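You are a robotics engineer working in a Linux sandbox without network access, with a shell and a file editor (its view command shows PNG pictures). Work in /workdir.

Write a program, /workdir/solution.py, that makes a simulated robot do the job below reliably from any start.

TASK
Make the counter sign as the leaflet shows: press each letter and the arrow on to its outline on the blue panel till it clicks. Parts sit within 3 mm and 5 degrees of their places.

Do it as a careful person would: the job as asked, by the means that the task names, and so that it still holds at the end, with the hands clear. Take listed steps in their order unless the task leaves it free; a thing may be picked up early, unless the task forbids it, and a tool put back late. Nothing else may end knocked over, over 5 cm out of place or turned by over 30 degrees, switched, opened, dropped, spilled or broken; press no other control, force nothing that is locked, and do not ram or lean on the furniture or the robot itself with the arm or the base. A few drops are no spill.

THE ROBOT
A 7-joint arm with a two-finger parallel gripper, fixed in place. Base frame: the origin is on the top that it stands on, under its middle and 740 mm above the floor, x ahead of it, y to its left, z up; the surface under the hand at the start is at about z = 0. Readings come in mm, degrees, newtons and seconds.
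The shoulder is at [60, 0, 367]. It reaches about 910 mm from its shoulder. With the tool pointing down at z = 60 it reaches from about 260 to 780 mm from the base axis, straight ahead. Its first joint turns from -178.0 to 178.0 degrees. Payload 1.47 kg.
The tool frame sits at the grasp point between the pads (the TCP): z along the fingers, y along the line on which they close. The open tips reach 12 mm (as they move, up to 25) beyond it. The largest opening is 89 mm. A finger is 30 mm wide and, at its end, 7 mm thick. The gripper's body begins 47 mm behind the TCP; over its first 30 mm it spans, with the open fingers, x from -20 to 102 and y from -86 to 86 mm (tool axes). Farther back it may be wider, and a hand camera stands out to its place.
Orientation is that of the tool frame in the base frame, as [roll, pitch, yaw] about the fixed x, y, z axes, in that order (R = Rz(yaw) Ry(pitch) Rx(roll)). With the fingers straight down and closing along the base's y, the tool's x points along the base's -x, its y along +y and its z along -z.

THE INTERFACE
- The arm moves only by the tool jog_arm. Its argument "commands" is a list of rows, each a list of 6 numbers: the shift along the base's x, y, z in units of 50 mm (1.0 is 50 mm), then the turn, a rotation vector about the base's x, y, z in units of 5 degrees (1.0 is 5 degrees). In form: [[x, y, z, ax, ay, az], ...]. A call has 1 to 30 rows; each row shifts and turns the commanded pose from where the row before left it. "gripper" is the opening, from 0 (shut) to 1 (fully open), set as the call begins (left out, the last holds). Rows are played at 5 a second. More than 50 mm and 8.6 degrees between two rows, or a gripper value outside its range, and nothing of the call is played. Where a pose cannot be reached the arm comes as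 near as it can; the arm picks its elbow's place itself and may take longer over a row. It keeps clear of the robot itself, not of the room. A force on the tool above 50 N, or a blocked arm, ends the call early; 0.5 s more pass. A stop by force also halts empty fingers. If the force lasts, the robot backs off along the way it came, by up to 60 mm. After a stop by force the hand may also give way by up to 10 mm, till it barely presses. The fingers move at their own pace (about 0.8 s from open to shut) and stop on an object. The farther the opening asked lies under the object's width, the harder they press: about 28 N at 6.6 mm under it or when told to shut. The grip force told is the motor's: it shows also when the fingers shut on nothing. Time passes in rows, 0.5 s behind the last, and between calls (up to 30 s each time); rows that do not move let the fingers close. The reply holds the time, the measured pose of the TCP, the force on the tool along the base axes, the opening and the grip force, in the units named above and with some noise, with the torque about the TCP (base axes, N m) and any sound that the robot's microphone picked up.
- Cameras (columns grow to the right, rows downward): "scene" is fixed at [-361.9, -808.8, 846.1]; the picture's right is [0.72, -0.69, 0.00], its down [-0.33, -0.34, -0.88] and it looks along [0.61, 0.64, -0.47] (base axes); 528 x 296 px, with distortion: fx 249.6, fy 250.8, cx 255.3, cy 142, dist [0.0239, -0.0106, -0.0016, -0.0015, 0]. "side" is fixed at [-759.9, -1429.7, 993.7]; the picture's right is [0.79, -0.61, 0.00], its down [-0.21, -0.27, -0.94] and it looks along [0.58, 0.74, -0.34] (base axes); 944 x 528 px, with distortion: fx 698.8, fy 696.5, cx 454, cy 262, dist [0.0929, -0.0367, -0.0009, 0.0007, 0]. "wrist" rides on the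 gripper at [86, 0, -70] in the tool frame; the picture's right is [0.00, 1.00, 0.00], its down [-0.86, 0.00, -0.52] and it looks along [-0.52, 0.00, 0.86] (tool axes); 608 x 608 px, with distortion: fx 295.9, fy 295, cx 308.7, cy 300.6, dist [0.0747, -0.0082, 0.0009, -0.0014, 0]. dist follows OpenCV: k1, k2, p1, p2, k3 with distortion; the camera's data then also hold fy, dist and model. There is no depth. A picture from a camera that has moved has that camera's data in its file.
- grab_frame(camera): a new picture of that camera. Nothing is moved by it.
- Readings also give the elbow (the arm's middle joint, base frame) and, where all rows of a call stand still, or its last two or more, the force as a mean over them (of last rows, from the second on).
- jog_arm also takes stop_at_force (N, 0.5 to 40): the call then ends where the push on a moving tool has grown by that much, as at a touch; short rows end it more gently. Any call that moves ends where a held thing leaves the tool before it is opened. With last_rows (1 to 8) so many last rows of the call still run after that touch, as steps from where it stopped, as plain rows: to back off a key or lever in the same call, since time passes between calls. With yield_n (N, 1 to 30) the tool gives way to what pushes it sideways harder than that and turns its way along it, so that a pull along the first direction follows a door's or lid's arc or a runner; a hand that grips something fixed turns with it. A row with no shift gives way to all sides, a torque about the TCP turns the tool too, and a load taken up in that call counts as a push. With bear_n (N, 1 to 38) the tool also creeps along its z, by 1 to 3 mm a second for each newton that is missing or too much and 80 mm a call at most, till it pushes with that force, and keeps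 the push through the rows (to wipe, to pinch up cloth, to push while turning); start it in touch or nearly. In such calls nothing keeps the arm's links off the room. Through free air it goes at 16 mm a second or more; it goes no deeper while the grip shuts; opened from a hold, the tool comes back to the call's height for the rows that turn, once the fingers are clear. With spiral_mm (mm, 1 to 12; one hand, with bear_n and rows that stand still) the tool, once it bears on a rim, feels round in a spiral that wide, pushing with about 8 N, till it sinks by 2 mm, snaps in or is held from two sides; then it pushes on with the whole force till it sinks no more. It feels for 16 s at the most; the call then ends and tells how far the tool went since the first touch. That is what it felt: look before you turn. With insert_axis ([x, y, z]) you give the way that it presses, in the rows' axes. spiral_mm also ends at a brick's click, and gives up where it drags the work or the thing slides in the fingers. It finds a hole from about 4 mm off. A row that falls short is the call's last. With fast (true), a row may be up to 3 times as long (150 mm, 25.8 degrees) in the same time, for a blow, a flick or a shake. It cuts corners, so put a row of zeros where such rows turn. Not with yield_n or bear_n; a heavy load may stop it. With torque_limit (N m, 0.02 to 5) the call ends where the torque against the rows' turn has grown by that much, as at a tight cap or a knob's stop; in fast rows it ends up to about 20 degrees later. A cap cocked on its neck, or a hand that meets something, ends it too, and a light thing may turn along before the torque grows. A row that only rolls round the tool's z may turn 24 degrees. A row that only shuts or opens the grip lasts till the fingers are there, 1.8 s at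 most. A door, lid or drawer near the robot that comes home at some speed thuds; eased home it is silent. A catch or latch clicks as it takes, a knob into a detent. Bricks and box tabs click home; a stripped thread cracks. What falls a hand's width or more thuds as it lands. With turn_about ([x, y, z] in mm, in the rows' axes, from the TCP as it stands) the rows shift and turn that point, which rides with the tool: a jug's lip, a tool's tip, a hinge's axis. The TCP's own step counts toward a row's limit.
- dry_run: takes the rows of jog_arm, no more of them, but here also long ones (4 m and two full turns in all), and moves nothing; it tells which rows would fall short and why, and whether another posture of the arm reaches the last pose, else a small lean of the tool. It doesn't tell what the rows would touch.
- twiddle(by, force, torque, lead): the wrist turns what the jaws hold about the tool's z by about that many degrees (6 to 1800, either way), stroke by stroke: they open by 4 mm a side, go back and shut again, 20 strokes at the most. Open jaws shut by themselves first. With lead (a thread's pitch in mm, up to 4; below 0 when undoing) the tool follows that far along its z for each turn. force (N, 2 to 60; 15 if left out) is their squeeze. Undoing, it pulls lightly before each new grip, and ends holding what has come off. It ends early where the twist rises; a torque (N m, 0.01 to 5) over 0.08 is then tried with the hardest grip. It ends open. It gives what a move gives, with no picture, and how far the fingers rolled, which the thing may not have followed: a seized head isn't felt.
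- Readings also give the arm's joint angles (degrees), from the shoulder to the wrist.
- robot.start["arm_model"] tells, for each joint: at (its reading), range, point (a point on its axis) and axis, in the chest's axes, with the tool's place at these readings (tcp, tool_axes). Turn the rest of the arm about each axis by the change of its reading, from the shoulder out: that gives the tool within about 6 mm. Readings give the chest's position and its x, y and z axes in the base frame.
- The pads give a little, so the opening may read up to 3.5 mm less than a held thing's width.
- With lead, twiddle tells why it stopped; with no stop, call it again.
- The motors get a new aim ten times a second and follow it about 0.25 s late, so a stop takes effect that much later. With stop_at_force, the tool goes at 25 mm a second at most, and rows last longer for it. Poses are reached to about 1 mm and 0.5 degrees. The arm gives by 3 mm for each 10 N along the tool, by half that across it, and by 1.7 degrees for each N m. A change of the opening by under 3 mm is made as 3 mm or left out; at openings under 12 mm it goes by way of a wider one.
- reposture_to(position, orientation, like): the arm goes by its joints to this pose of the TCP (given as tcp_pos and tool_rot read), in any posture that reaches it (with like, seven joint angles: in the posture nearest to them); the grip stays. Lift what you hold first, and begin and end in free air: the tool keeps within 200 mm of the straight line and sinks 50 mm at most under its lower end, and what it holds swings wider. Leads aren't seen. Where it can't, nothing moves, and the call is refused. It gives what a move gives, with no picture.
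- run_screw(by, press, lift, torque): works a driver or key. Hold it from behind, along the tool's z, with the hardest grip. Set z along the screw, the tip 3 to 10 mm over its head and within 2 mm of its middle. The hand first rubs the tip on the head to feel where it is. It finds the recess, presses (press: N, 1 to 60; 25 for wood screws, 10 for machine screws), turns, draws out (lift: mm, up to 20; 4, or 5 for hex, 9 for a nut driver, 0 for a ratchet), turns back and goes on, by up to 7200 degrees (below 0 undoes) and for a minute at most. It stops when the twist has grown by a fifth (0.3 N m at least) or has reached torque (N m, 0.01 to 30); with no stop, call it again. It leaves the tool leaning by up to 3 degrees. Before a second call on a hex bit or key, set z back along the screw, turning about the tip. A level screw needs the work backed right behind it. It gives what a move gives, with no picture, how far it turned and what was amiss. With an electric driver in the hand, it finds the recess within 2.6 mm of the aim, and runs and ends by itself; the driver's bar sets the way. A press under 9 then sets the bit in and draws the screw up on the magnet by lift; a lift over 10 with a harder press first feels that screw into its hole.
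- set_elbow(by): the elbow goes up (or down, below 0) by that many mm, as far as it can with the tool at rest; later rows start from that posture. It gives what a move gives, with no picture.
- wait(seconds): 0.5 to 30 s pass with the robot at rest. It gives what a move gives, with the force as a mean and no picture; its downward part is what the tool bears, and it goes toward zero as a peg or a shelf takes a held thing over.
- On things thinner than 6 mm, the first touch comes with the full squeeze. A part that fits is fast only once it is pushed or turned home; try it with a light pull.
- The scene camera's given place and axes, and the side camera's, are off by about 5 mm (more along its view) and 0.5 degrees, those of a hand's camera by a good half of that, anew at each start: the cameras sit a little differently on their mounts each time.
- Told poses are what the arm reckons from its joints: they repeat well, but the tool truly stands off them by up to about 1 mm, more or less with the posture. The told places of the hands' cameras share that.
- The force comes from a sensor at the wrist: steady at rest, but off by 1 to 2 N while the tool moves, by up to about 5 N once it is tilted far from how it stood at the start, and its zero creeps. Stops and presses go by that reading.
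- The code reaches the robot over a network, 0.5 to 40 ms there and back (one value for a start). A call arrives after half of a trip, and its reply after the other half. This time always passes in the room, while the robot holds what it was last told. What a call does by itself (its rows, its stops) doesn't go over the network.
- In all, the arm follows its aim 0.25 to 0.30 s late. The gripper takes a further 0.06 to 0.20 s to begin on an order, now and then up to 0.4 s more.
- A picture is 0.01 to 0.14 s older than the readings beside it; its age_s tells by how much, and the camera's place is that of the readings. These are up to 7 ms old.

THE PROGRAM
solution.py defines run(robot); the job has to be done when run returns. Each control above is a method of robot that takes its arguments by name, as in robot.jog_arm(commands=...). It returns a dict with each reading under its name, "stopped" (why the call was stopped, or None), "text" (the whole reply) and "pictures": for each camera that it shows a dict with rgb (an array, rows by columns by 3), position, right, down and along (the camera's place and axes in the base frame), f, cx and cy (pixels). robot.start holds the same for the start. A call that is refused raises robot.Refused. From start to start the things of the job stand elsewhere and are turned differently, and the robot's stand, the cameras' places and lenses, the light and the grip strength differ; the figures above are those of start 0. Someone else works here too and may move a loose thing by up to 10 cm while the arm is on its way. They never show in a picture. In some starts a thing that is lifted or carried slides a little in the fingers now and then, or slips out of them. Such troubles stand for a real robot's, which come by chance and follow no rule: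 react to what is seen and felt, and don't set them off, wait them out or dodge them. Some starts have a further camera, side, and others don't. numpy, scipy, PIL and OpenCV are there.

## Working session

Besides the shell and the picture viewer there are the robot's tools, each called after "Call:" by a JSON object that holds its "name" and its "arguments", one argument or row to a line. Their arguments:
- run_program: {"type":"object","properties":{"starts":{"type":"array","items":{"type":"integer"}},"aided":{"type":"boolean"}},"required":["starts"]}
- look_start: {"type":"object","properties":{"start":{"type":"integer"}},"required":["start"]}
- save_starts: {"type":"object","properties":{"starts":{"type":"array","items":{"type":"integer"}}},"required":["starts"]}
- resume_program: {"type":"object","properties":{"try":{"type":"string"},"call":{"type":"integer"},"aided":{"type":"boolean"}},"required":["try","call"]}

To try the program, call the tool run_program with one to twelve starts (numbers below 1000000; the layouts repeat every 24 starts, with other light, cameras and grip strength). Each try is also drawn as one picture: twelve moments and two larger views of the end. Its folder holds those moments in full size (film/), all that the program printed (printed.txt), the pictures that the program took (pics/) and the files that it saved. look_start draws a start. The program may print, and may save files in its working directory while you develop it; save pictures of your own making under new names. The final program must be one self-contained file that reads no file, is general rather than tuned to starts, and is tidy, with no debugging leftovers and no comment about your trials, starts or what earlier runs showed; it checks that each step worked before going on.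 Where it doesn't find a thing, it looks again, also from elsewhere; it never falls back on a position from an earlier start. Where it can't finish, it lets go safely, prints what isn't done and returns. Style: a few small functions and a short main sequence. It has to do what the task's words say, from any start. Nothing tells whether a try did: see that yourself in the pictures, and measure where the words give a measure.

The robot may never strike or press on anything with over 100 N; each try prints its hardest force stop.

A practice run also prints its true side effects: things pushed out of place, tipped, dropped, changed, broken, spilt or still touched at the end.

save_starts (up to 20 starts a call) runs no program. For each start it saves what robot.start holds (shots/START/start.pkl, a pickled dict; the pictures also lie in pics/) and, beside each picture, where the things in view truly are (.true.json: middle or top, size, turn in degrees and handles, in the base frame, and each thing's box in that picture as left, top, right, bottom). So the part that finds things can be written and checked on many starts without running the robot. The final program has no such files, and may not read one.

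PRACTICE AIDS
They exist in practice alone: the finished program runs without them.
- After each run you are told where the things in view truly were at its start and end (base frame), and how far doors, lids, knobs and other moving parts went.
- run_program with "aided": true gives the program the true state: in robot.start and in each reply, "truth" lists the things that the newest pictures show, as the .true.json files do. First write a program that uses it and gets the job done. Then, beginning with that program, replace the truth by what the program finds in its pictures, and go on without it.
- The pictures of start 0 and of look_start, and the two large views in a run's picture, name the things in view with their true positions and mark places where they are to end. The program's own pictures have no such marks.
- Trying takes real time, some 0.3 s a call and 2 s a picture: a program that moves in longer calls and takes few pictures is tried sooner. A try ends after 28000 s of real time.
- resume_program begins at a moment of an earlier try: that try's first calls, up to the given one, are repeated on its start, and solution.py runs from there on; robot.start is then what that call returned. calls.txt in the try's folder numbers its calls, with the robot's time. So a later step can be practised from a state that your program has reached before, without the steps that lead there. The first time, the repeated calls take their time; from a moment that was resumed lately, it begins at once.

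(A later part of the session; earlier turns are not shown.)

View /tmp/v/side_0.png

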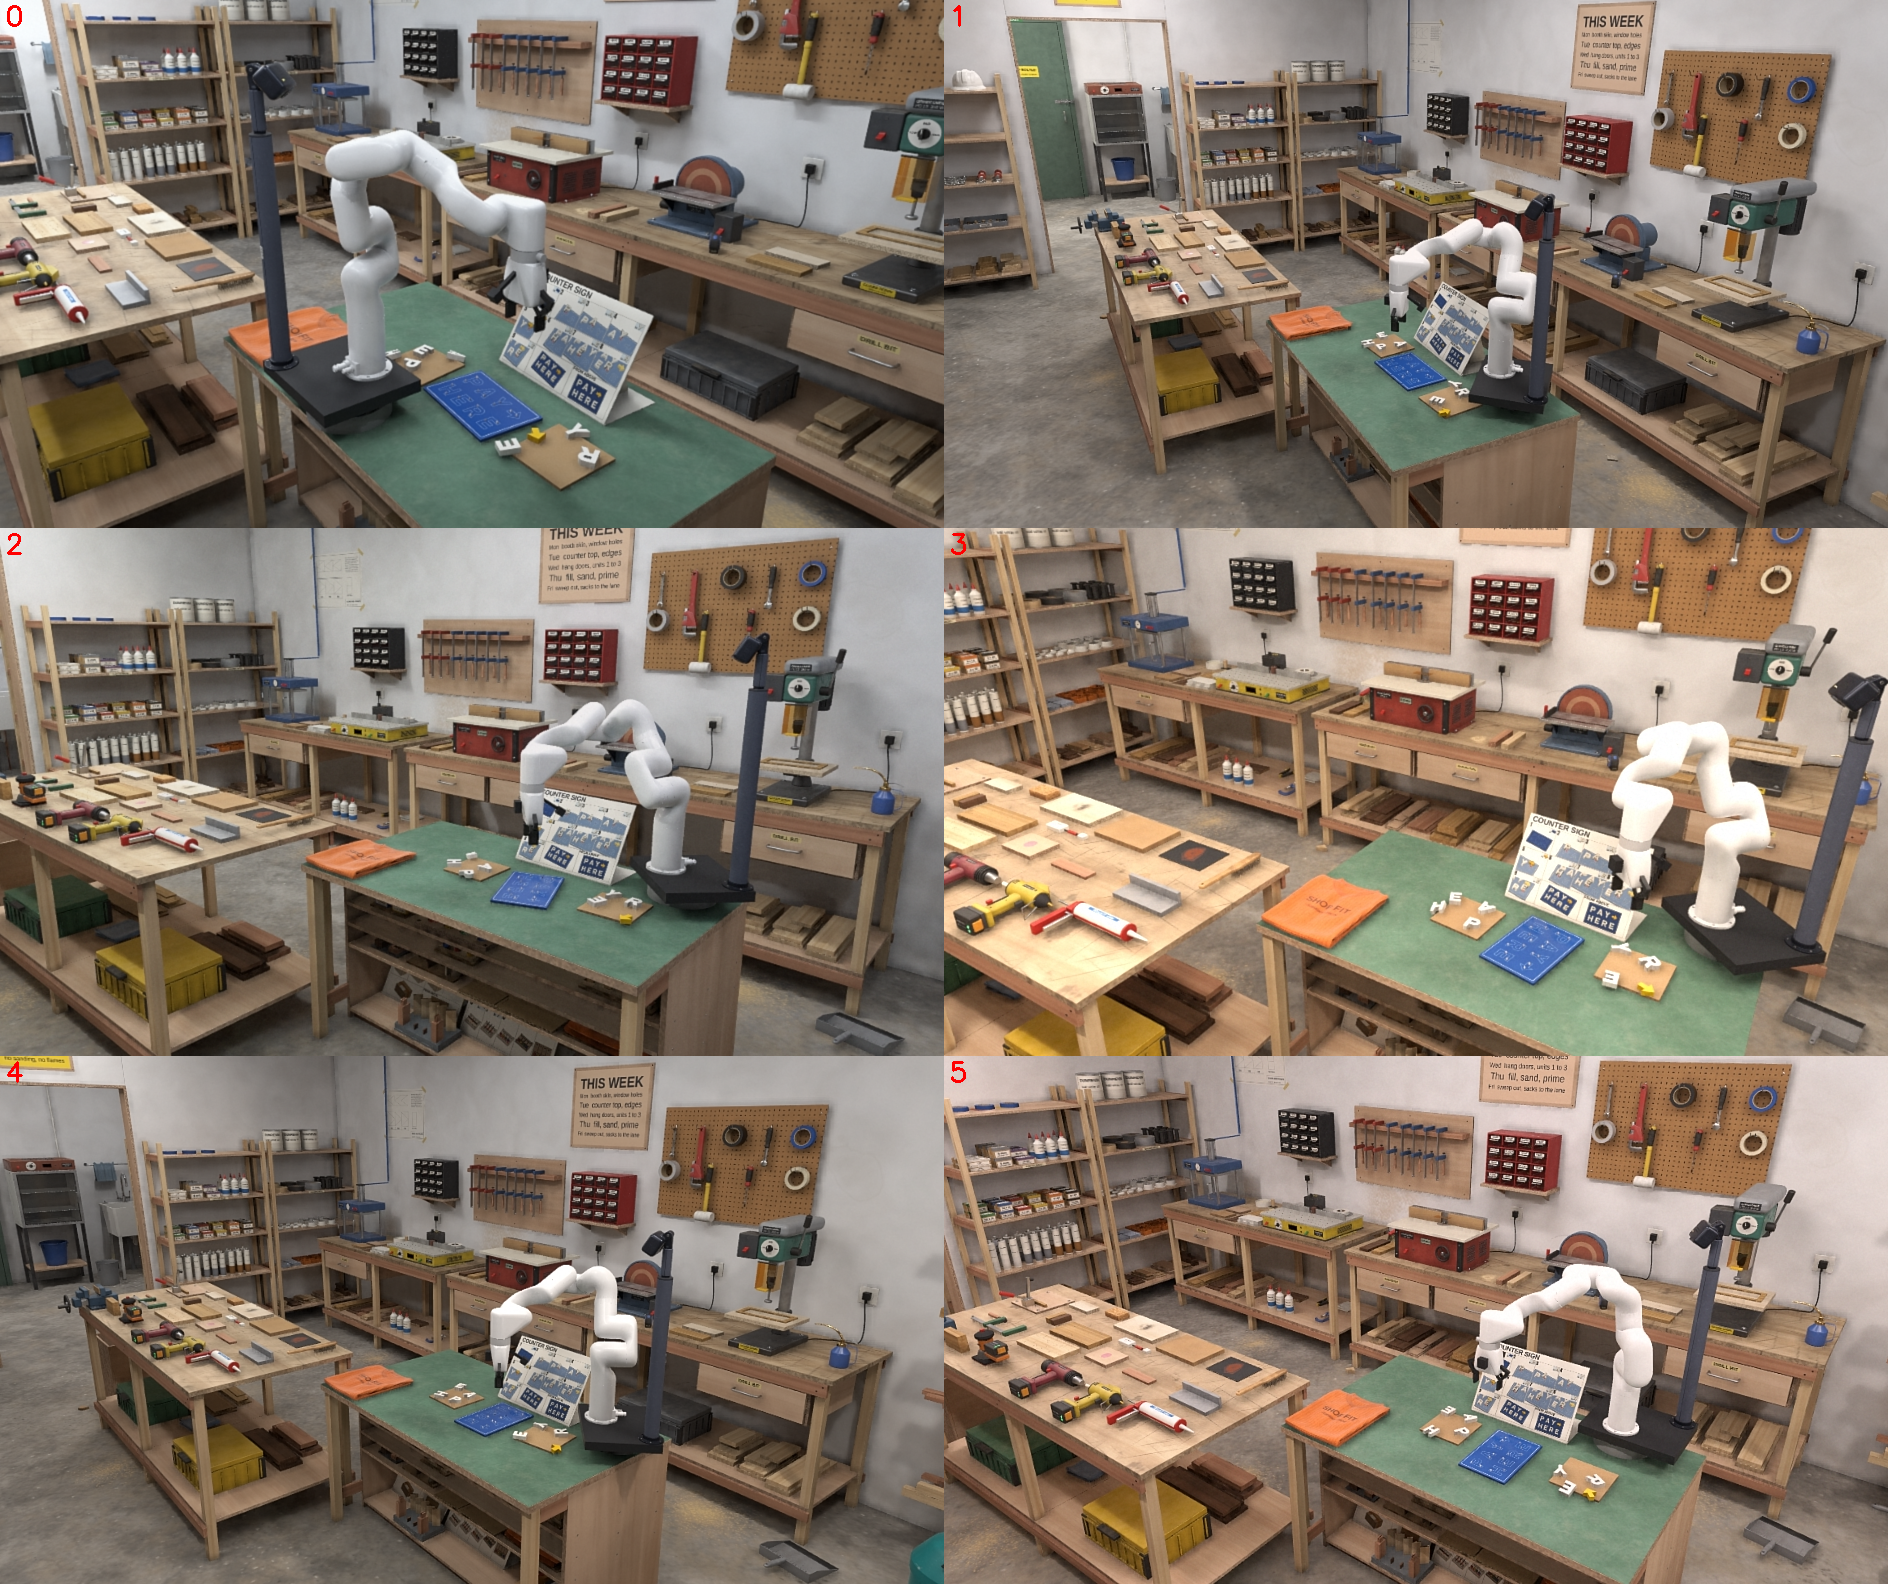

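View /tmp/v/wrist_0.png

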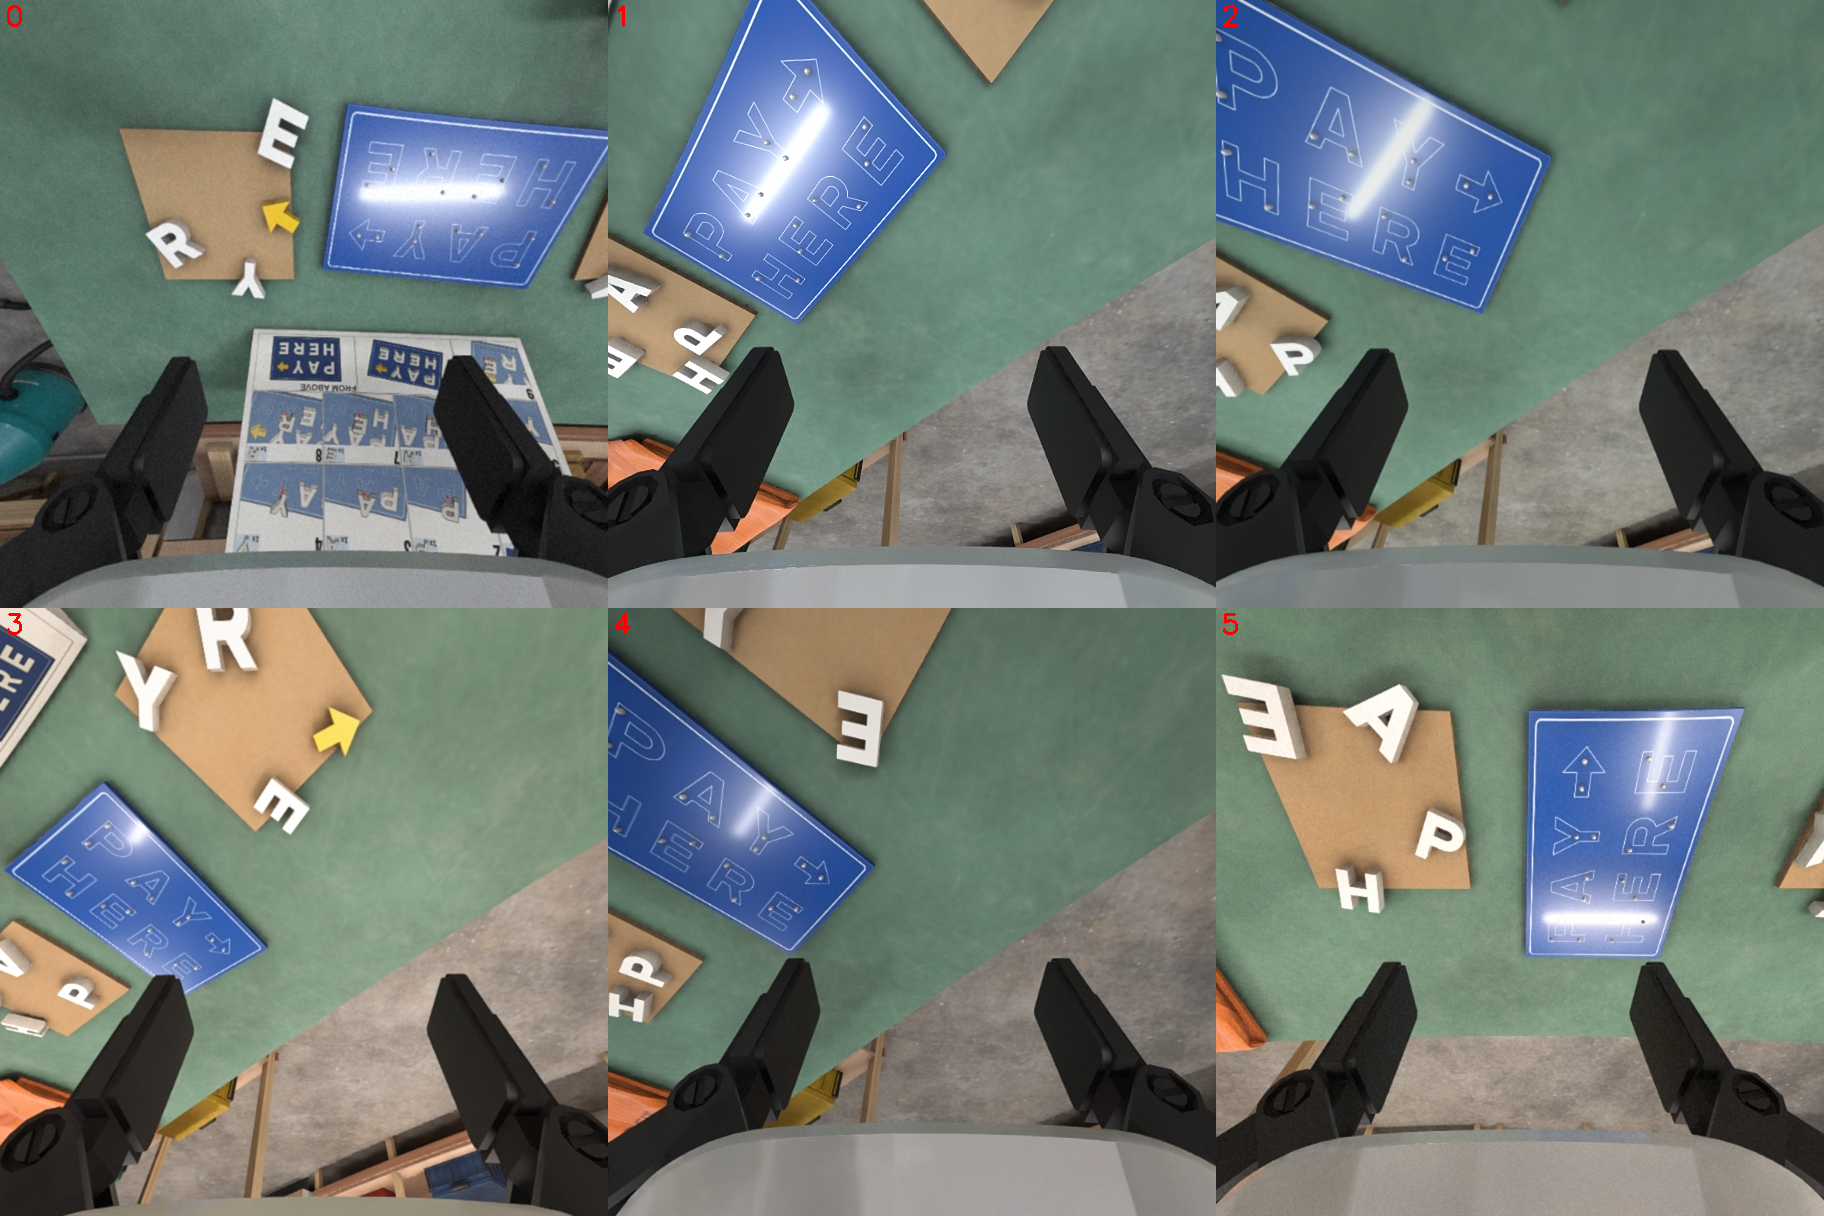

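View /tmp/v/scene_0.png

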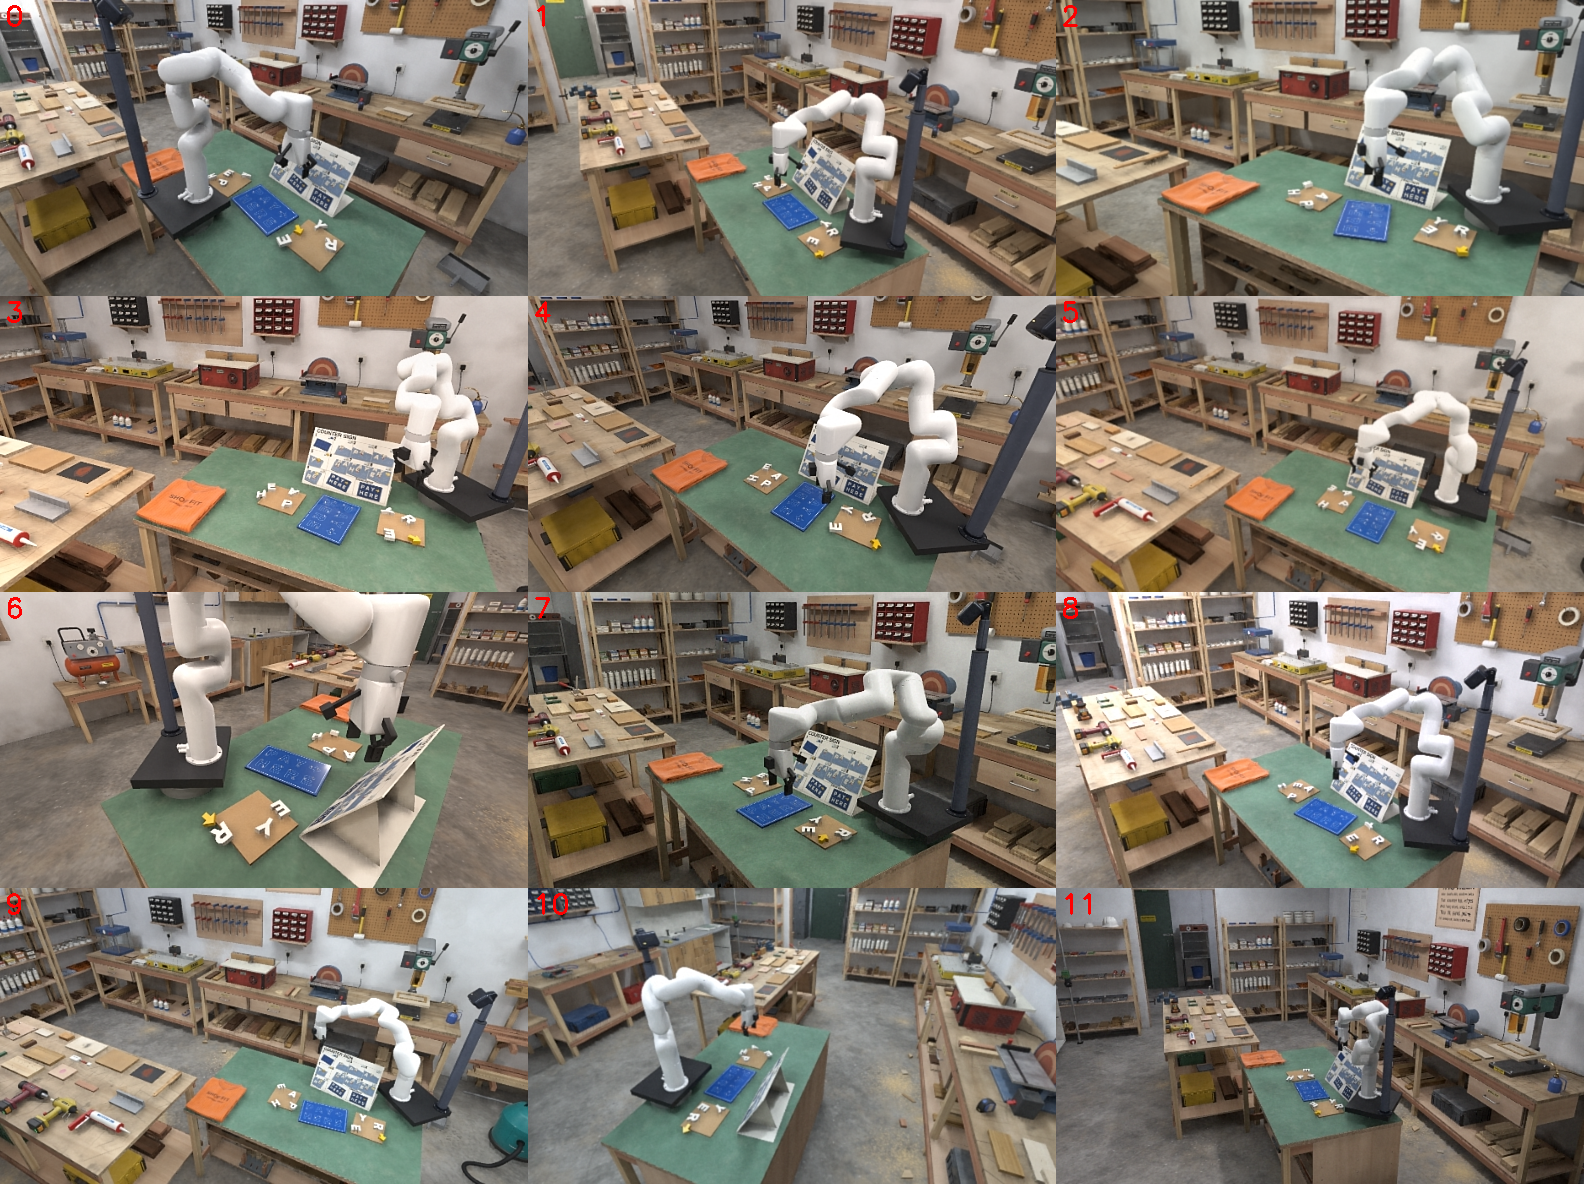

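View /tmp/v/scene_12.png

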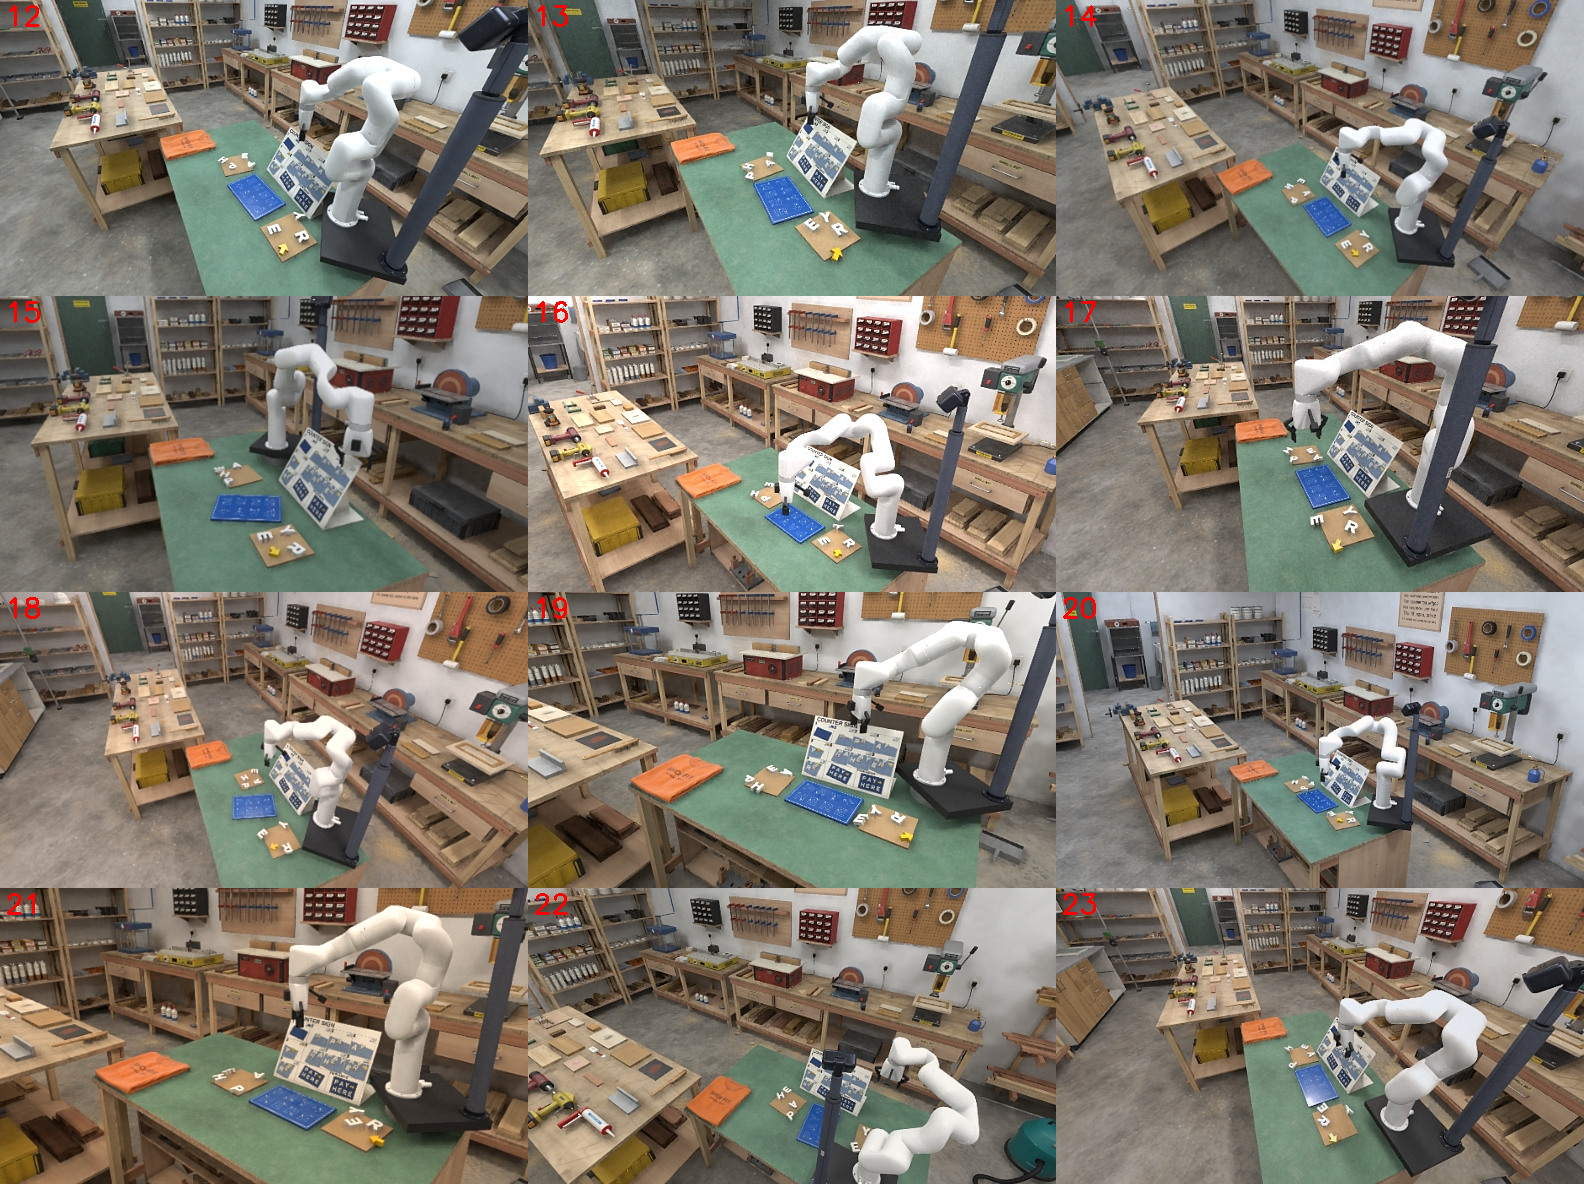

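Call:
{"name": "look_start", "arguments": {
  "start": 5
}}

```text
t: 0.0
tcp_pos: [318.9, -418.8, 261.6]
tool_rot: [180.0, 0.1, 180.0]
force: [0.0, 0.0, 0.0]
moment: [0.0, 0.0, 0.0]
gripper_width: 88.7
gripper_force: 0.0
joint angles: [-53.7, 8.4, -4.8, 118.0, 0.9, 53.5, 121.1]
elbow: [112.0, -79.1, 649.0]
chest position: [0.1, 0.1, 367.1]
chest axes: [[1.0, 0.0, 0.0], [0.0, 1.0, 0.0], [0.0, 0.0, 1.0]]
pictures: runs/003_start5/pics/000_scene.png, runs/003_start5/pics/000_wrist.png, runs/003_start5/pics/000_side.png
```

View /workdir/runs/003_start5/pics/000_wrist.png

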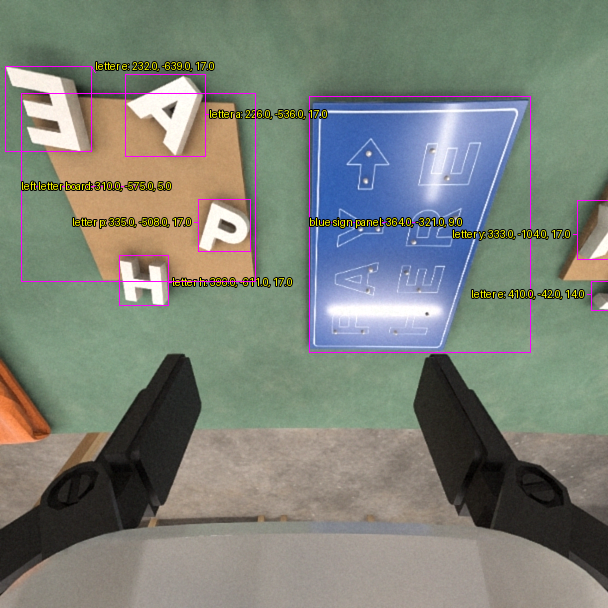

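```bash
cd /workdir; cat > /tmp/k.py <<'E'
import pickle, numpy as np
np.set_printoptions(suppress=True,precision=1,linewidth=200)
from scipy.spatial.transform import Rotation as Ro
for s in (0,1,2,5,15,22):
    d=pickle.load(open(f'shots/{s}/start.pkl','rb'))
    m=d['arm_model']; q=np.radians(m['at'])
    P=np.array(m['point']);A=np.array(m['axis']);t=np.array(m['tcp']);T=np.array(m['tool_axes'])
    for i in range(6,-1,-1):
        R=Ro.from_rotvec(-q[i]*A[i]/np.linalg.norm(A[i])).as_matrix()
        for j in range(i+1,7):
            P[j]=P[i]+R@(P[j]-P[i]);A[j]=R@A[j]
        t=P[i]+R@(t-P[i]);T=T@R.T
    print(s,P.tolist() and P.round(1).tolist(),A.round(2).tolist(),t,T.round(2).tolist())
for s in range(24):
    d=pickle.load(open(f'shots/{s}/start.pkl','rb'))
    p=d['pictures']['wrist']
    R=Ro.from_euler('xyz',d['tool_rot'],degrees=True).as_matrix()
    print(s,R.T@(p['position']-d['tcp_pos']),(R.T@p['along']).round(3).tolist(),p['f'],p['fy'],p['cx'],p['cy'],p['dist'].tolist(),d['pictures']['scene']['position'],d['pictures']['side']['position'], d['chest position'])
E
python3 /tmp/k.py
```

```text
0 [[60.0, 0.0, 0.0], [60.0, 0.0, 0.0], [60.0, -0.0, 293.0], [112.5, -0.1, 293.0], [35.0, 0.0, 635.5], [35.0, 0.0, 635.5], [-40.9, 0.1, 732.5]] [[0.0, 0.0, 1.0], [0.0, 1.0, 0.0], [-0.0, 0.0, 1.0], [0.0, 1.0, -0.0], [-0.0, 0.0, 1.0], [0.0, 1.0, -0.0], [-0.0, 0.0, 1.0]] [-40.9   0.1 882.3] [[-1.0, -0.0, -0.0], [0.0, -1.0, 0.0], [-0.0, 0.0, 1.0]]
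1 [[60.0, 0.0, 0.0], [60.0, 0.0, 0.0], [60.1, -0.0, 293.0], [112.5, -0.0, 293.0], [35.0, -0.1, 635.5], [35.0, -0.1, 635.5], [-41.0, -0.0, 732.4]] [[0.0, 0.0, 1.0], [0.0, 1.0, 0.0], [0.0, -0.0, 1.0], [0.0, 1.0, 0.0], [0.0, -0.0, 1.0], [-0.0, 1.0, 0.0], [0.0, -0.0, 1.0]] [-40.9  -0.  882.2] [[-1.0, 0.0, 0.0], [-0.0, -1.0, -0.0], [0.0, -0.0, 1.0]]
2 [[60.0, 0.0, 0.0], [60.0, 0.0, 0.0], [60.0, 0.0, 293.0], [112.5, -0.0, 293.0], [35.0, 0.1, 635.5], [35.0, 0.1, 635.5], [-41.0, 0.0, 732.6]] [[0.0, 0.0, 1.0], [0.0, 1.0, 0.0], [-0.0, -0.0, 1.0], [-0.0, 1.0, -0.0], [-0.0, 0.0, 1.0], [-0.0, 1.0, -0.0], [0.0, 0.0, 1.0]] [-41.1   0.  882.4] [[-1.0, -0.0, 0.0], [0.0, -1.0, 0.0], [0.0, 0.0, 1.0]]
5 [[60.0, 0.0, 0.0], [60.0, 0.0, 0.0], [59.9, -0.0, 293.0], [112.5, 0.0, 293.1], [35.0, 0.0, 635.6], [35.0, 0.0, 635.6], [-41.0, -0.0, 732.6]] [[0.0, 0.0, 1.0], [-0.0, 1.0, 0.0], [0.0, -0.0, 1.0], [0.0, 1.0, 0.0], [0.0, -0.0, 1.0], [0.0, 1.0, 0.0], [0.0, -0.0, 1.0]] [-40.9  -0.  882.4] [[-1.0, 0.0, 0.0], [-0.0, -1.0, -0.0], [0.0, -0.0, 1.0]]
15 [[60.0, 0.0, 0.0], [60.0, 0.0, 0.0], [60.0, -0.0, 293.0], [112.5, -0.0, 293.0], [35.0, -0.0, 635.5], [35.0, -0.0, 635.5], [-41.1, -0.0, 732.4]] [[0.0, 0.0, 1.0], [0.0, 1.0, 0.0], [0.0, 0.0, 1.0], [-0.0, 1.0, 0.0], [-0.0, -0.0, 1.0], [-0.0, 1.0, 0.0], [0.0, -0.0, 1.0]] [-41.   -0.  882.2] [[-1.0, -0.0, 0.0], [0.0, -1.0, -0.0], [0.0, -0.0, 1.0]]
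22 [[60.0, 0.0, 0.0], [60.0, 0.0, 0.0], [60.0, 0.0, 293.0], [112.6, 0.0, 293.0], [35.1, 0.0, 635.5], [35.1, 0.0, 635.5], [-41.0, 0.0, 732.5]] [[0.0, 0.0, 1.0], [-0.0, 1.0, 0.0], [-0.0, 0.0, 1.0], [-0.0, 1.0, -0.0], [-0.0, -0.0, 1.0], [-0.0, 1.0, -0.0], [-0.0, 0.0, 1.0]] [-41.1   0.1 882.3] [[-1.0, -0.0, -0.0], [0.0, -1.0, 0.0], [-0.0, 0.0, 1.0]]
0 [ 86.7   1.  -69.9] [-0.517, -0.002, 0.856] 295.9 295.0 308.7 300.6 [0.0747, -0.0082, 0.0009, -0.0014, 0.0] [-361.9 -808.8  846.1] [ -759.9 -1429.7   993.7] [0.0, 0.1, 367.0]
1 [ 88.    0.1 -69.7] [-0.516, 0.001, 0.857] 295.9 295.0 308.7 300.6 [0.0747, -0.0082, 0.0009, -0.0014, 0.0] [  17.7 1486.4 1141.5] [-306.5 2505.  1400.8] [-0.1, 0.1, 367.1]
2 [ 87.    0.7 -70.2] [-0.516, -0.001, 0.856] 295.9 295.0 308.7 300.6 [0.0747, -0.0082, 0.0009, -0.0014, 0.0] [ 951.5 1286.6  774.7] [ 912.5 2175.8  907.9] [-0.0, 0.1, 367.0]
3 [ 85.5   0.2 -70.1] [-0.518, -0.0, 0.856] 295.9 295.0 308.7 300.6 [0.0747, -0.0082, 0.0009, -0.0014, 0.0] [1331.1  858.6  912.5] [1371.3 1533.5 1292.7] [0.2, -0.0, 366.9]
4 [ 85.6   0.2 -70.2] [-0.516, 0.001, 0.856] 295.9 295.0 308.7 300.6 [0.0747, -0.0082, 0.0009, -0.0014, 0.0] [662.  790.5 885.6] [ 384.9 2578.7 1269.3] [0.1, -0.0, 367.1]
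5 [ 85.9  -1.2 -70.2] [-0.517, -0.001, 0.856] 295.9 295.0 308.7 300.6 [0.0747, -0.0082, 0.0009, -0.0014, 0.0] [1710.5   89.2 1236.1] [2333.8  680.8 1503.1] [0.1, 0.1, 367.1]
6 [ 87.1   0.2 -69.9] [-0.516, -0.001, 0.856] 295.9 295.0 308.7 300.6 [0.0747, -0.0082, 0.0009, -0.0014, 0.0] [ 220.1 -646.9  548.3] [4314.  2029.8 1266.3] [-0.1, 0.0, 367.0]
7 [ 86.7   0.9 -69.8] [-0.518, -0.001, 0.856] 295.9 295.0 308.7 300.6 [0.0747, -0.0082, 0.0009, -0.0014, 0.0] [1241.3  960.3  880.3] [1774.9 1905.6 1058.2] [-0.1, -0.0, 366.9]
8 [ 86.8   0.7 -70.1] [-0.518, 0.002, 0.855] 295.9 295.0 308.7 300.6 [0.0747, -0.0082, 0.0009, -0.0014, 0.0] [ 351.2 1526.  1179. ] [521.4 819.7 993.3] [0.1, -0.1, 367.1]
9 [ 86.3   0.8 -70.3] [-0.516, -0.001, 0.857] 295.9 295.0 308.7 300.6 [0.0747, -0.0082, 0.0009, -0.0014, 0.0] [1389.5 1069.8 1482.7] [329.4 757.3 933.2] [-0.1, 0.0, 367.0]
10 [ 86.8  -0.7 -69.8] [-0.518, -0.0, 0.855] 295.9 295.0 308.7 300.6 [0.0747, -0.0082, 0.0009, -0.0014, 0.0] [1012.3 -814.4 1110. ] [   1.4 -593.7 1109.7] [0.0, 0.0, 366.9]
11 [ 87.4  -0.3 -69.9] [-0.518, -0.0, 0.855] 295.9 295.0 308.7 300.6 [0.0747, -0.0082, 0.0009, -0.0014, 0.0] [-658.8 2336.4 1354.9] [ -74.   997.5 1015.5] [-0.1, 0.0, 367.0]
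12 [ 86.9  -1.3 -70. ] [-0.518, -0.0, 0.855] 295.9 295.0 308.7 300.6 [0.0747, -0.0082, 0.0009, -0.0014, 0.0] [233.4 740.4 874.6] [  -1.6 1435.8 1028.1] [-0.0, -0.0, 367.0]
13 [ 87.   -0.6 -70. ] [-0.518, -0.001, 0.856] 295.9 295.0 308.7 300.6 [0.0747, -0.0082, 0.0009, -0.0014, 0.0] [246.9 916.5 748.3] [1307.6 1014.9  784.8] [-0.1, -0.0, 367.0]
14 [ 86.7   0.2 -70.2] [-0.517, -0.0, 0.856] 295.9 295.0 308.7 300.6 [0.0747, -0.0082, 0.0009, -0.0014, 0.0] [ 506.8 1045.3 1305.6] [ 317.1 1876.4 1593.8] [0.1, -0.0, 366.9]
15 [ 85.7  -0.4 -70.1] [-0.518, -0.001, 0.855] 295.9 295.0 308.7 300.6 [0.0747, -0.0082, 0.0009, -0.0014, 0.0] [1631.9  602.7  815.4] [1861.6 -572.4  815.6] [-0.0, 0.1, 366.8]
16 [ 87.4   0.7 -70.3] [-0.518, -0.001, 0.855] 295.9 295.0 308.7 300.6 [0.0747, -0.0082, 0.0009, -0.0014, 0.0] [ 406.  1407.5 1229.1] [ 582.7  565.2 1420.5] [-0.1, -0.1, 367.1]
17 [ 85.5   1.  -69.9] [-0.517, -0.001, 0.856] 295.9 295.0 308.7 300.6 [0.0747, -0.0082, 0.0009, -0.0014, 0.0] [-465.6  639.4  777.3] [-2137.3  1367.8  1087.9] [0.0, -0.1, 367.0]
18 [ 87.1  -0.9 -70. ] [-0.517, -0.001, 0.856] 295.9 295.0 308.7 300.6 [0.0747, -0.0082, 0.0009, -0.0014, 0.0] [  77.3 1018.5 1325.9] [ 2848.5 -3647.9  1263.3] [0.1, -0.0, 367.1]
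19 [ 87.4   0.5 -70.2] [-0.518, -0.001, 0.855] 295.9 295.0 308.7 300.6 [0.0747, -0.0082, 0.0009, -0.0014, 0.0] [887.4 936.5 783.9] [ 824.8 1672.7  912.1] [-0.0, -0.1, 366.9]
20 [ 86.7  -1.2 -70.1] [-0.517, 0.001, 0.856] 295.9 295.0 308.7 300.6 [0.0747, -0.0082, 0.0009, -0.0014, 0.0] [ -69.1 2452.4 1538.1] [ 417.   736.8 1045.7] [0.0, -0.1, 367.0]
21 [ 85.2   1.  -70. ] [-0.518, 0.0, 0.855] 295.9 295.0 308.7 300.6 [0.0747, -0.0082, 0.0009, -0.0014, 0.0] [ 668.3 1235.6  778.2] [ 688.3 1084.  1378.7] [-0.1, -0.1, 366.9]
22 [ 85.8   0.7 -70.1] [-0.518, 0.001, 0.855] 295.9 295.0 308.7 300.6 [0.0747, -0.0082, 0.0009, -0.0014, 0.0] [-641.7   22.2 1332.7] [1913.5 4371.3 1332.5] [-0.1, -0.2, 367.0]
23 [ 85.7  -0.4 -69.9] [-0.518, 0.001, 0.855] 295.9 295.0 308.7 300.6 [0.0747, -0.0082, 0.0009, -0.0014, 0.0] [ 629.5  382.8 1017.2] [ 927.2 1043.7 1209.2] [-0.0, -0.1, 367.0]
```

```bash
cd /workdir; mkdir -p dev; cat > dev/base.py <<'E'
import numpy as np, cv2, pickle, time, os
from scipy.spatial.transform import Rotation as Rot
np.set_printoptions(suppress=True,precision=2,linewidth=200)

def rotz(d): return Rot.from_euler('z',d,degrees=True).as_matrix()
def down(yaw,lean=0.0):
    # tool x points along yaw; lean>0 turns the fingers toward the tool's x
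    return rotz(yaw)@np.diag([1.,-1,-1])@Rot.from_euler('y',lean,degrees=True).as_matrix()
class Arm:
    def __init__(s,robot):
        s.robot=robot; s.log=[]; s.take(robot.start); s.shots=[]
    def take(s,r):
        s.r=r; s.p=np.array(r['tcp_pos'],float); s.R=Rot.from_euler('xyz',r['tool_rot'],degrees=True).as_matrix()
        return r
    def rows(s,p,R,step=45,turn=8):
        d=np.asarray(p,float)-s.p; w=Rot.from_matrix(R@s.R.T).as_rotvec(degrees=True)
        n=int(max(1,np.ceil(np.linalg.norm(d)/step),np.ceil(np.linalg.norm(w)/turn)))
        return [list(np.r_[d/n/50,w/n/5])]*n
    def go(s,p,R=None,step=45,turn=8,**k):
        R=s.R if R is None else R
        rows=s.rows(p,R,step,turn)
        while rows:
            r=s.take(s.robot.jog_arm(commands=rows[:30],**k)); rows=rows[30:]
            if r['stopped']: break
        print('go',np.round(p,1),'->',s.say())
        return r
    def say(s):
        r=s.r
        return f"t={r['t']} p={r['tcp_pos']} rot={r['tool_rot']} F={r['force']} M={r['moment']} w={r['gripper_width']} gf={r['gripper_force']} q={r['joint angles']} stopped={r['stopped']}"
    def shot(s,tag,cam='wrist'):
        r=s.robot.grab_frame(camera=cam)
        pic=r['pictures'][cam]
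        s.shots.append(dict(tag=tag,pic=pic,p=s.p.copy(),R=s.R.copy(),truth=r.get('truth'),reply={k:v for k,v in r.items() if k!='pictures'}))
        pickle.dump(s.shots,open('shots.pkl','wb'))
        return pic
E
cat > dev/e1.py <<'E'
def run(robot):
    print(os.getcwd(), os.listdir('.'), os.path.exists('/workdir/dev/base.py'), os.cpu_count())
    a=Arm(robot)
    print(robot.start.keys())
    r=a.go([300,-247,330],down(180)); print(r['text'], r.keys(), list(r['pictures']))
    a.shot('leaf0')
    r=robot.dry_run(commands=a.rows([400,-247,260],down(180,-30))); print(r)
    a.go([400,-247,260],down(180,-30)); a.shot('leaf1'); print(a.shots[-1]['reply'])
    a.go([470,-150,250],down(180,-30)); a.shot('leaf2')
    a.go([470,-340,250],down(180,-30)); a.shot('leaf3')
    a.go([440,-340,160],down(180,-30)); a.shot('leaf4')
    a.go([440,-150,160],down(180,-30)); a.shot('leaf5')
    a.go([330,-191,200],down(180)); a.shot('p0')
    a.go([330,-191,120],down(180)); a.shot('p1')
    a.go([330,-191,70],down(180)); a.shot('p2')
    a.go([330,-120,70],down(180)); a.shot('p3')
    a.go([330,-260,70],down(180)); a.shot('p4')
    a.go([300,-400,70],down(180)); a.shot('l0')
    a.go([340,-500,70],down(180)); a.shot('l1')
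    a.go([373,-446,60],down(180)); a.shot('l2')
    a.go([373,-446,150],down(180));
    a.go([330,90,150],down(180)); a.shot('l3')
    a.go([388,45,60],down(180)); a.shot('l4')
    a.go([327,128,60],down(180),gripper=0.6); a.shot('l5')
    a.go([327,128,100],down(180),gripper=0.0); a.shot('l6')
    a.go([327,128,200],down(180),gripper=1.0)
E
cat dev/base.py dev/e1.py > solution.py
```

```text
(no output)
```

Call:
{"name": "run_program", "arguments": {
  "starts": [0],
  "aided": true
}}

```text
start 0: the program ran to its end; ended at 28 s after 39 calls; force stops 0; side effects: none; picture: runs/004_start0/film.png
truly, at the start (base frame, mm): blue sign panel middle [286.0, -191.0, 9.0], turned -97.0 degrees; letter p middle [247.0, 83.0, 17.0], turned -153.0 degrees; letter a middle [388.0, 45.0, 15.0], turned -140.0 degrees; letter y middle [373.0, -446.0, 17.0], turned -99.0 degrees; sign arrow middle [288.0, -400.0, 17.0], turned -123.0 degrees; letter h middle [237.0, 169.0, 16.0], turned 71.0 degrees; letter e middle [327.0, 128.0, 17.0], turned -79.0 degrees; letter r middle [321.0, -532.0, 17.0], turned 118.0 degrees; letter e middle [203.0, -391.0, 17.0], turned 67.0 degrees; right letter board middle [290.0, -475.0, 5.0], turned -90.0 degrees; counter sign leaflet middle [576.0, -247.0, 133.0], turned -93.0 degrees
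truly, at the end (base frame, mm): blue sign panel middle [286.0, -191.0, 9.0], turned -97.0 degrees; letter p middle [247.0, 83.0, 17.0], turned -153.0 degrees; letter a middle [388.0, 45.0, 15.0], turned -140.0 degrees; letter y middle [373.0, -446.0, 17.0], turned -99.0 degrees; sign arrow middle [288.0, -400.0, 17.0], turned -123.0 degrees; letter h middle [237.0, 169.0, 16.0], turned 71.0 degrees; letter e middle [327.0, 128.0, 17.0], turned -79.0 degrees; letter r middle [321.0, -532.0, 17.0], turned 118.0 degrees; letter e middle [203.0, -391.0, 17.0], turned 67.0 degrees; left letter board middle [287.0, 80.0, 5.0], turned -84.0 degrees
 p=[329.8, -190.6, 120.5] rot=[-180.0, -0.3, -179.6] F=[-0.2, -0.1, 0.0] M=[0.02, -0.01, 0.01] w=88.9 gf=0.1 q=[-61.6, 1.5, 26.0, 157.4, -2.2, 21.6, 146.1] stopped=None
go [ 330 -191   70] -> t=11.8 p=[330.7, -190.8, 69.5] rot=[-180.0, -0.3, 179.9] F=[-0.3, -0.1, -0.1] M=[0.01, -0.03, 0.01] w=88.9 gf=0.1 q=[-56.0, 14.3, 16.1, 155.7, -21.2, 11.5, 160.6] stopped=None
go [ 330 -120   70] -> t=12.7 p=[330.2, -120.4, 71.0] rot=[-179.9, 0.5, 179.9] F=[0.2, 0.0, 0.1] M=[0.01, 0.01, 0.02] w=88.9 gf=0.1 q=[-41.0, 9.7, 12.5, 163.4, -16.5, 6.9, 167.7] stopped=None
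go [ 330 -260   70] -> t=14.1 p=[329.6, -260.3, 69.6] rot=[179.7, 0.2, 179.9] F=[0.0, -0.1, 0.0] M=[0.0, 0.0, 0.01] w=88.9 gf=0.0 q=[-56.5, 18.3, 10.1, 147.7, -11.3, 14.7, 144.2] stopped=None
go [ 300 -400   70] -> t=15.5 p=[299.9, -399.8, 69.5] rot=[-180.0, -0.2, 180.0] F=[0.5, -0.3, -0.4] M=[0.06, 0.06, 0.0] w=88.9 gf=0.0 q=[-67.9, 28.5, 8.0, 128.5, -10.0, 23.7, 128.3] stopped=None
go [ 340 -500   70] -> t=16.6 p=[340.5, -499.6, 70.3] rot=[-180.0, -0.3, 180.0] F=[0.3, -0.1, -0.5] M=[0.02, 0.03, 0.01] w=88.9 gf=0.1 q=[-67.9, 42.3, 7.9, 102.2, -9.4, 36.3, 125.5] stopped=None
go [ 373 -446   60] -> t=17.6 p=[372.1, -446.3, 60.5] rot=[-179.5, 0.2, -180.0] F=[0.2, -0.5, 0.0] M=[0.06, 0.03, 0.0] w=88.9 gf=0.0 q=[-62.1, 39.3, 7.2, 110.2, -9.2, 30.5, 131.4] stopped=None
go [ 373 -446  150] -> t=18.7 p=[373.8, -445.2, 150.4] rot=[179.7, 0.2, -179.9] F=[0.2, -0.1, -0.1] M=[0.0, 0.03, 0.01] w=88.9 gf=0.1 q=[-64.6, 28.3, 10.4, 110.4, -6.9, 42.0, 129.7] stopped=None
go [330  90 150] -> t=21.8 p=[328.3, 89.8, 149.9] rot=[-179.9, -0.1, 179.9] F=[0.1, -0.2, -0.1] M=[0.03, 0.02, 0.01] w=88.9 gf=0.1 q=[-28.9, -21.5, 55.0, 164.7, 33.6, 32.7, 175.0] stopped=None
go [388  45  60] -> t=23.4 p=[389.2, 44.8, 60.0] rot=[179.9, -0.4, 179.9] F=[-0.3, 0.0, -0.1] M=[-0.01, -0.04, 0.01] w=88.9 gf=0.1 q=[-122.3, -23.2, 140.8, 151.3, 54.7, 18.0, 147.6] stopped=None
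go [327 128  60] -> t=25.3 p=[327.8, 127.8, 60.4] rot=[179.8, 0.4, -179.8] F=[-0.1, -0.2, -0.3] M=[0.01, -0.01, 0.0] w=52.8 gf=0.0 q=[-102.0, -19.3, 141.4, 157.7, 60.9, 13.5, 160.6] stopped=None
go [327 128 100] -> t=26.3 p=[326.2, 128.5, 100.1] rot=[-179.8, 0.2, 179.9] F=[-0.1, 0.0, -0.2] M=[0.0, -0.01, 0.01] w=0.0 gf=21.1 q=[-66.5, -14.2, 102.8, 161.7, 43.0, 20.2, 175.6] stopped=None
go [327 128 200] -> t=28.3 p=[326.7, 127.6, 165.7] rot=[179.9, -0.2, -179.9] F=[0.2, -0.1, -0.1] M=[0.01, 0.04, 0.0] w=88.9 gf=0.0 q=[-33.1, -30.3, 65.7, 160.6, 43.8, 42.0, 173.6] stopped=None
```

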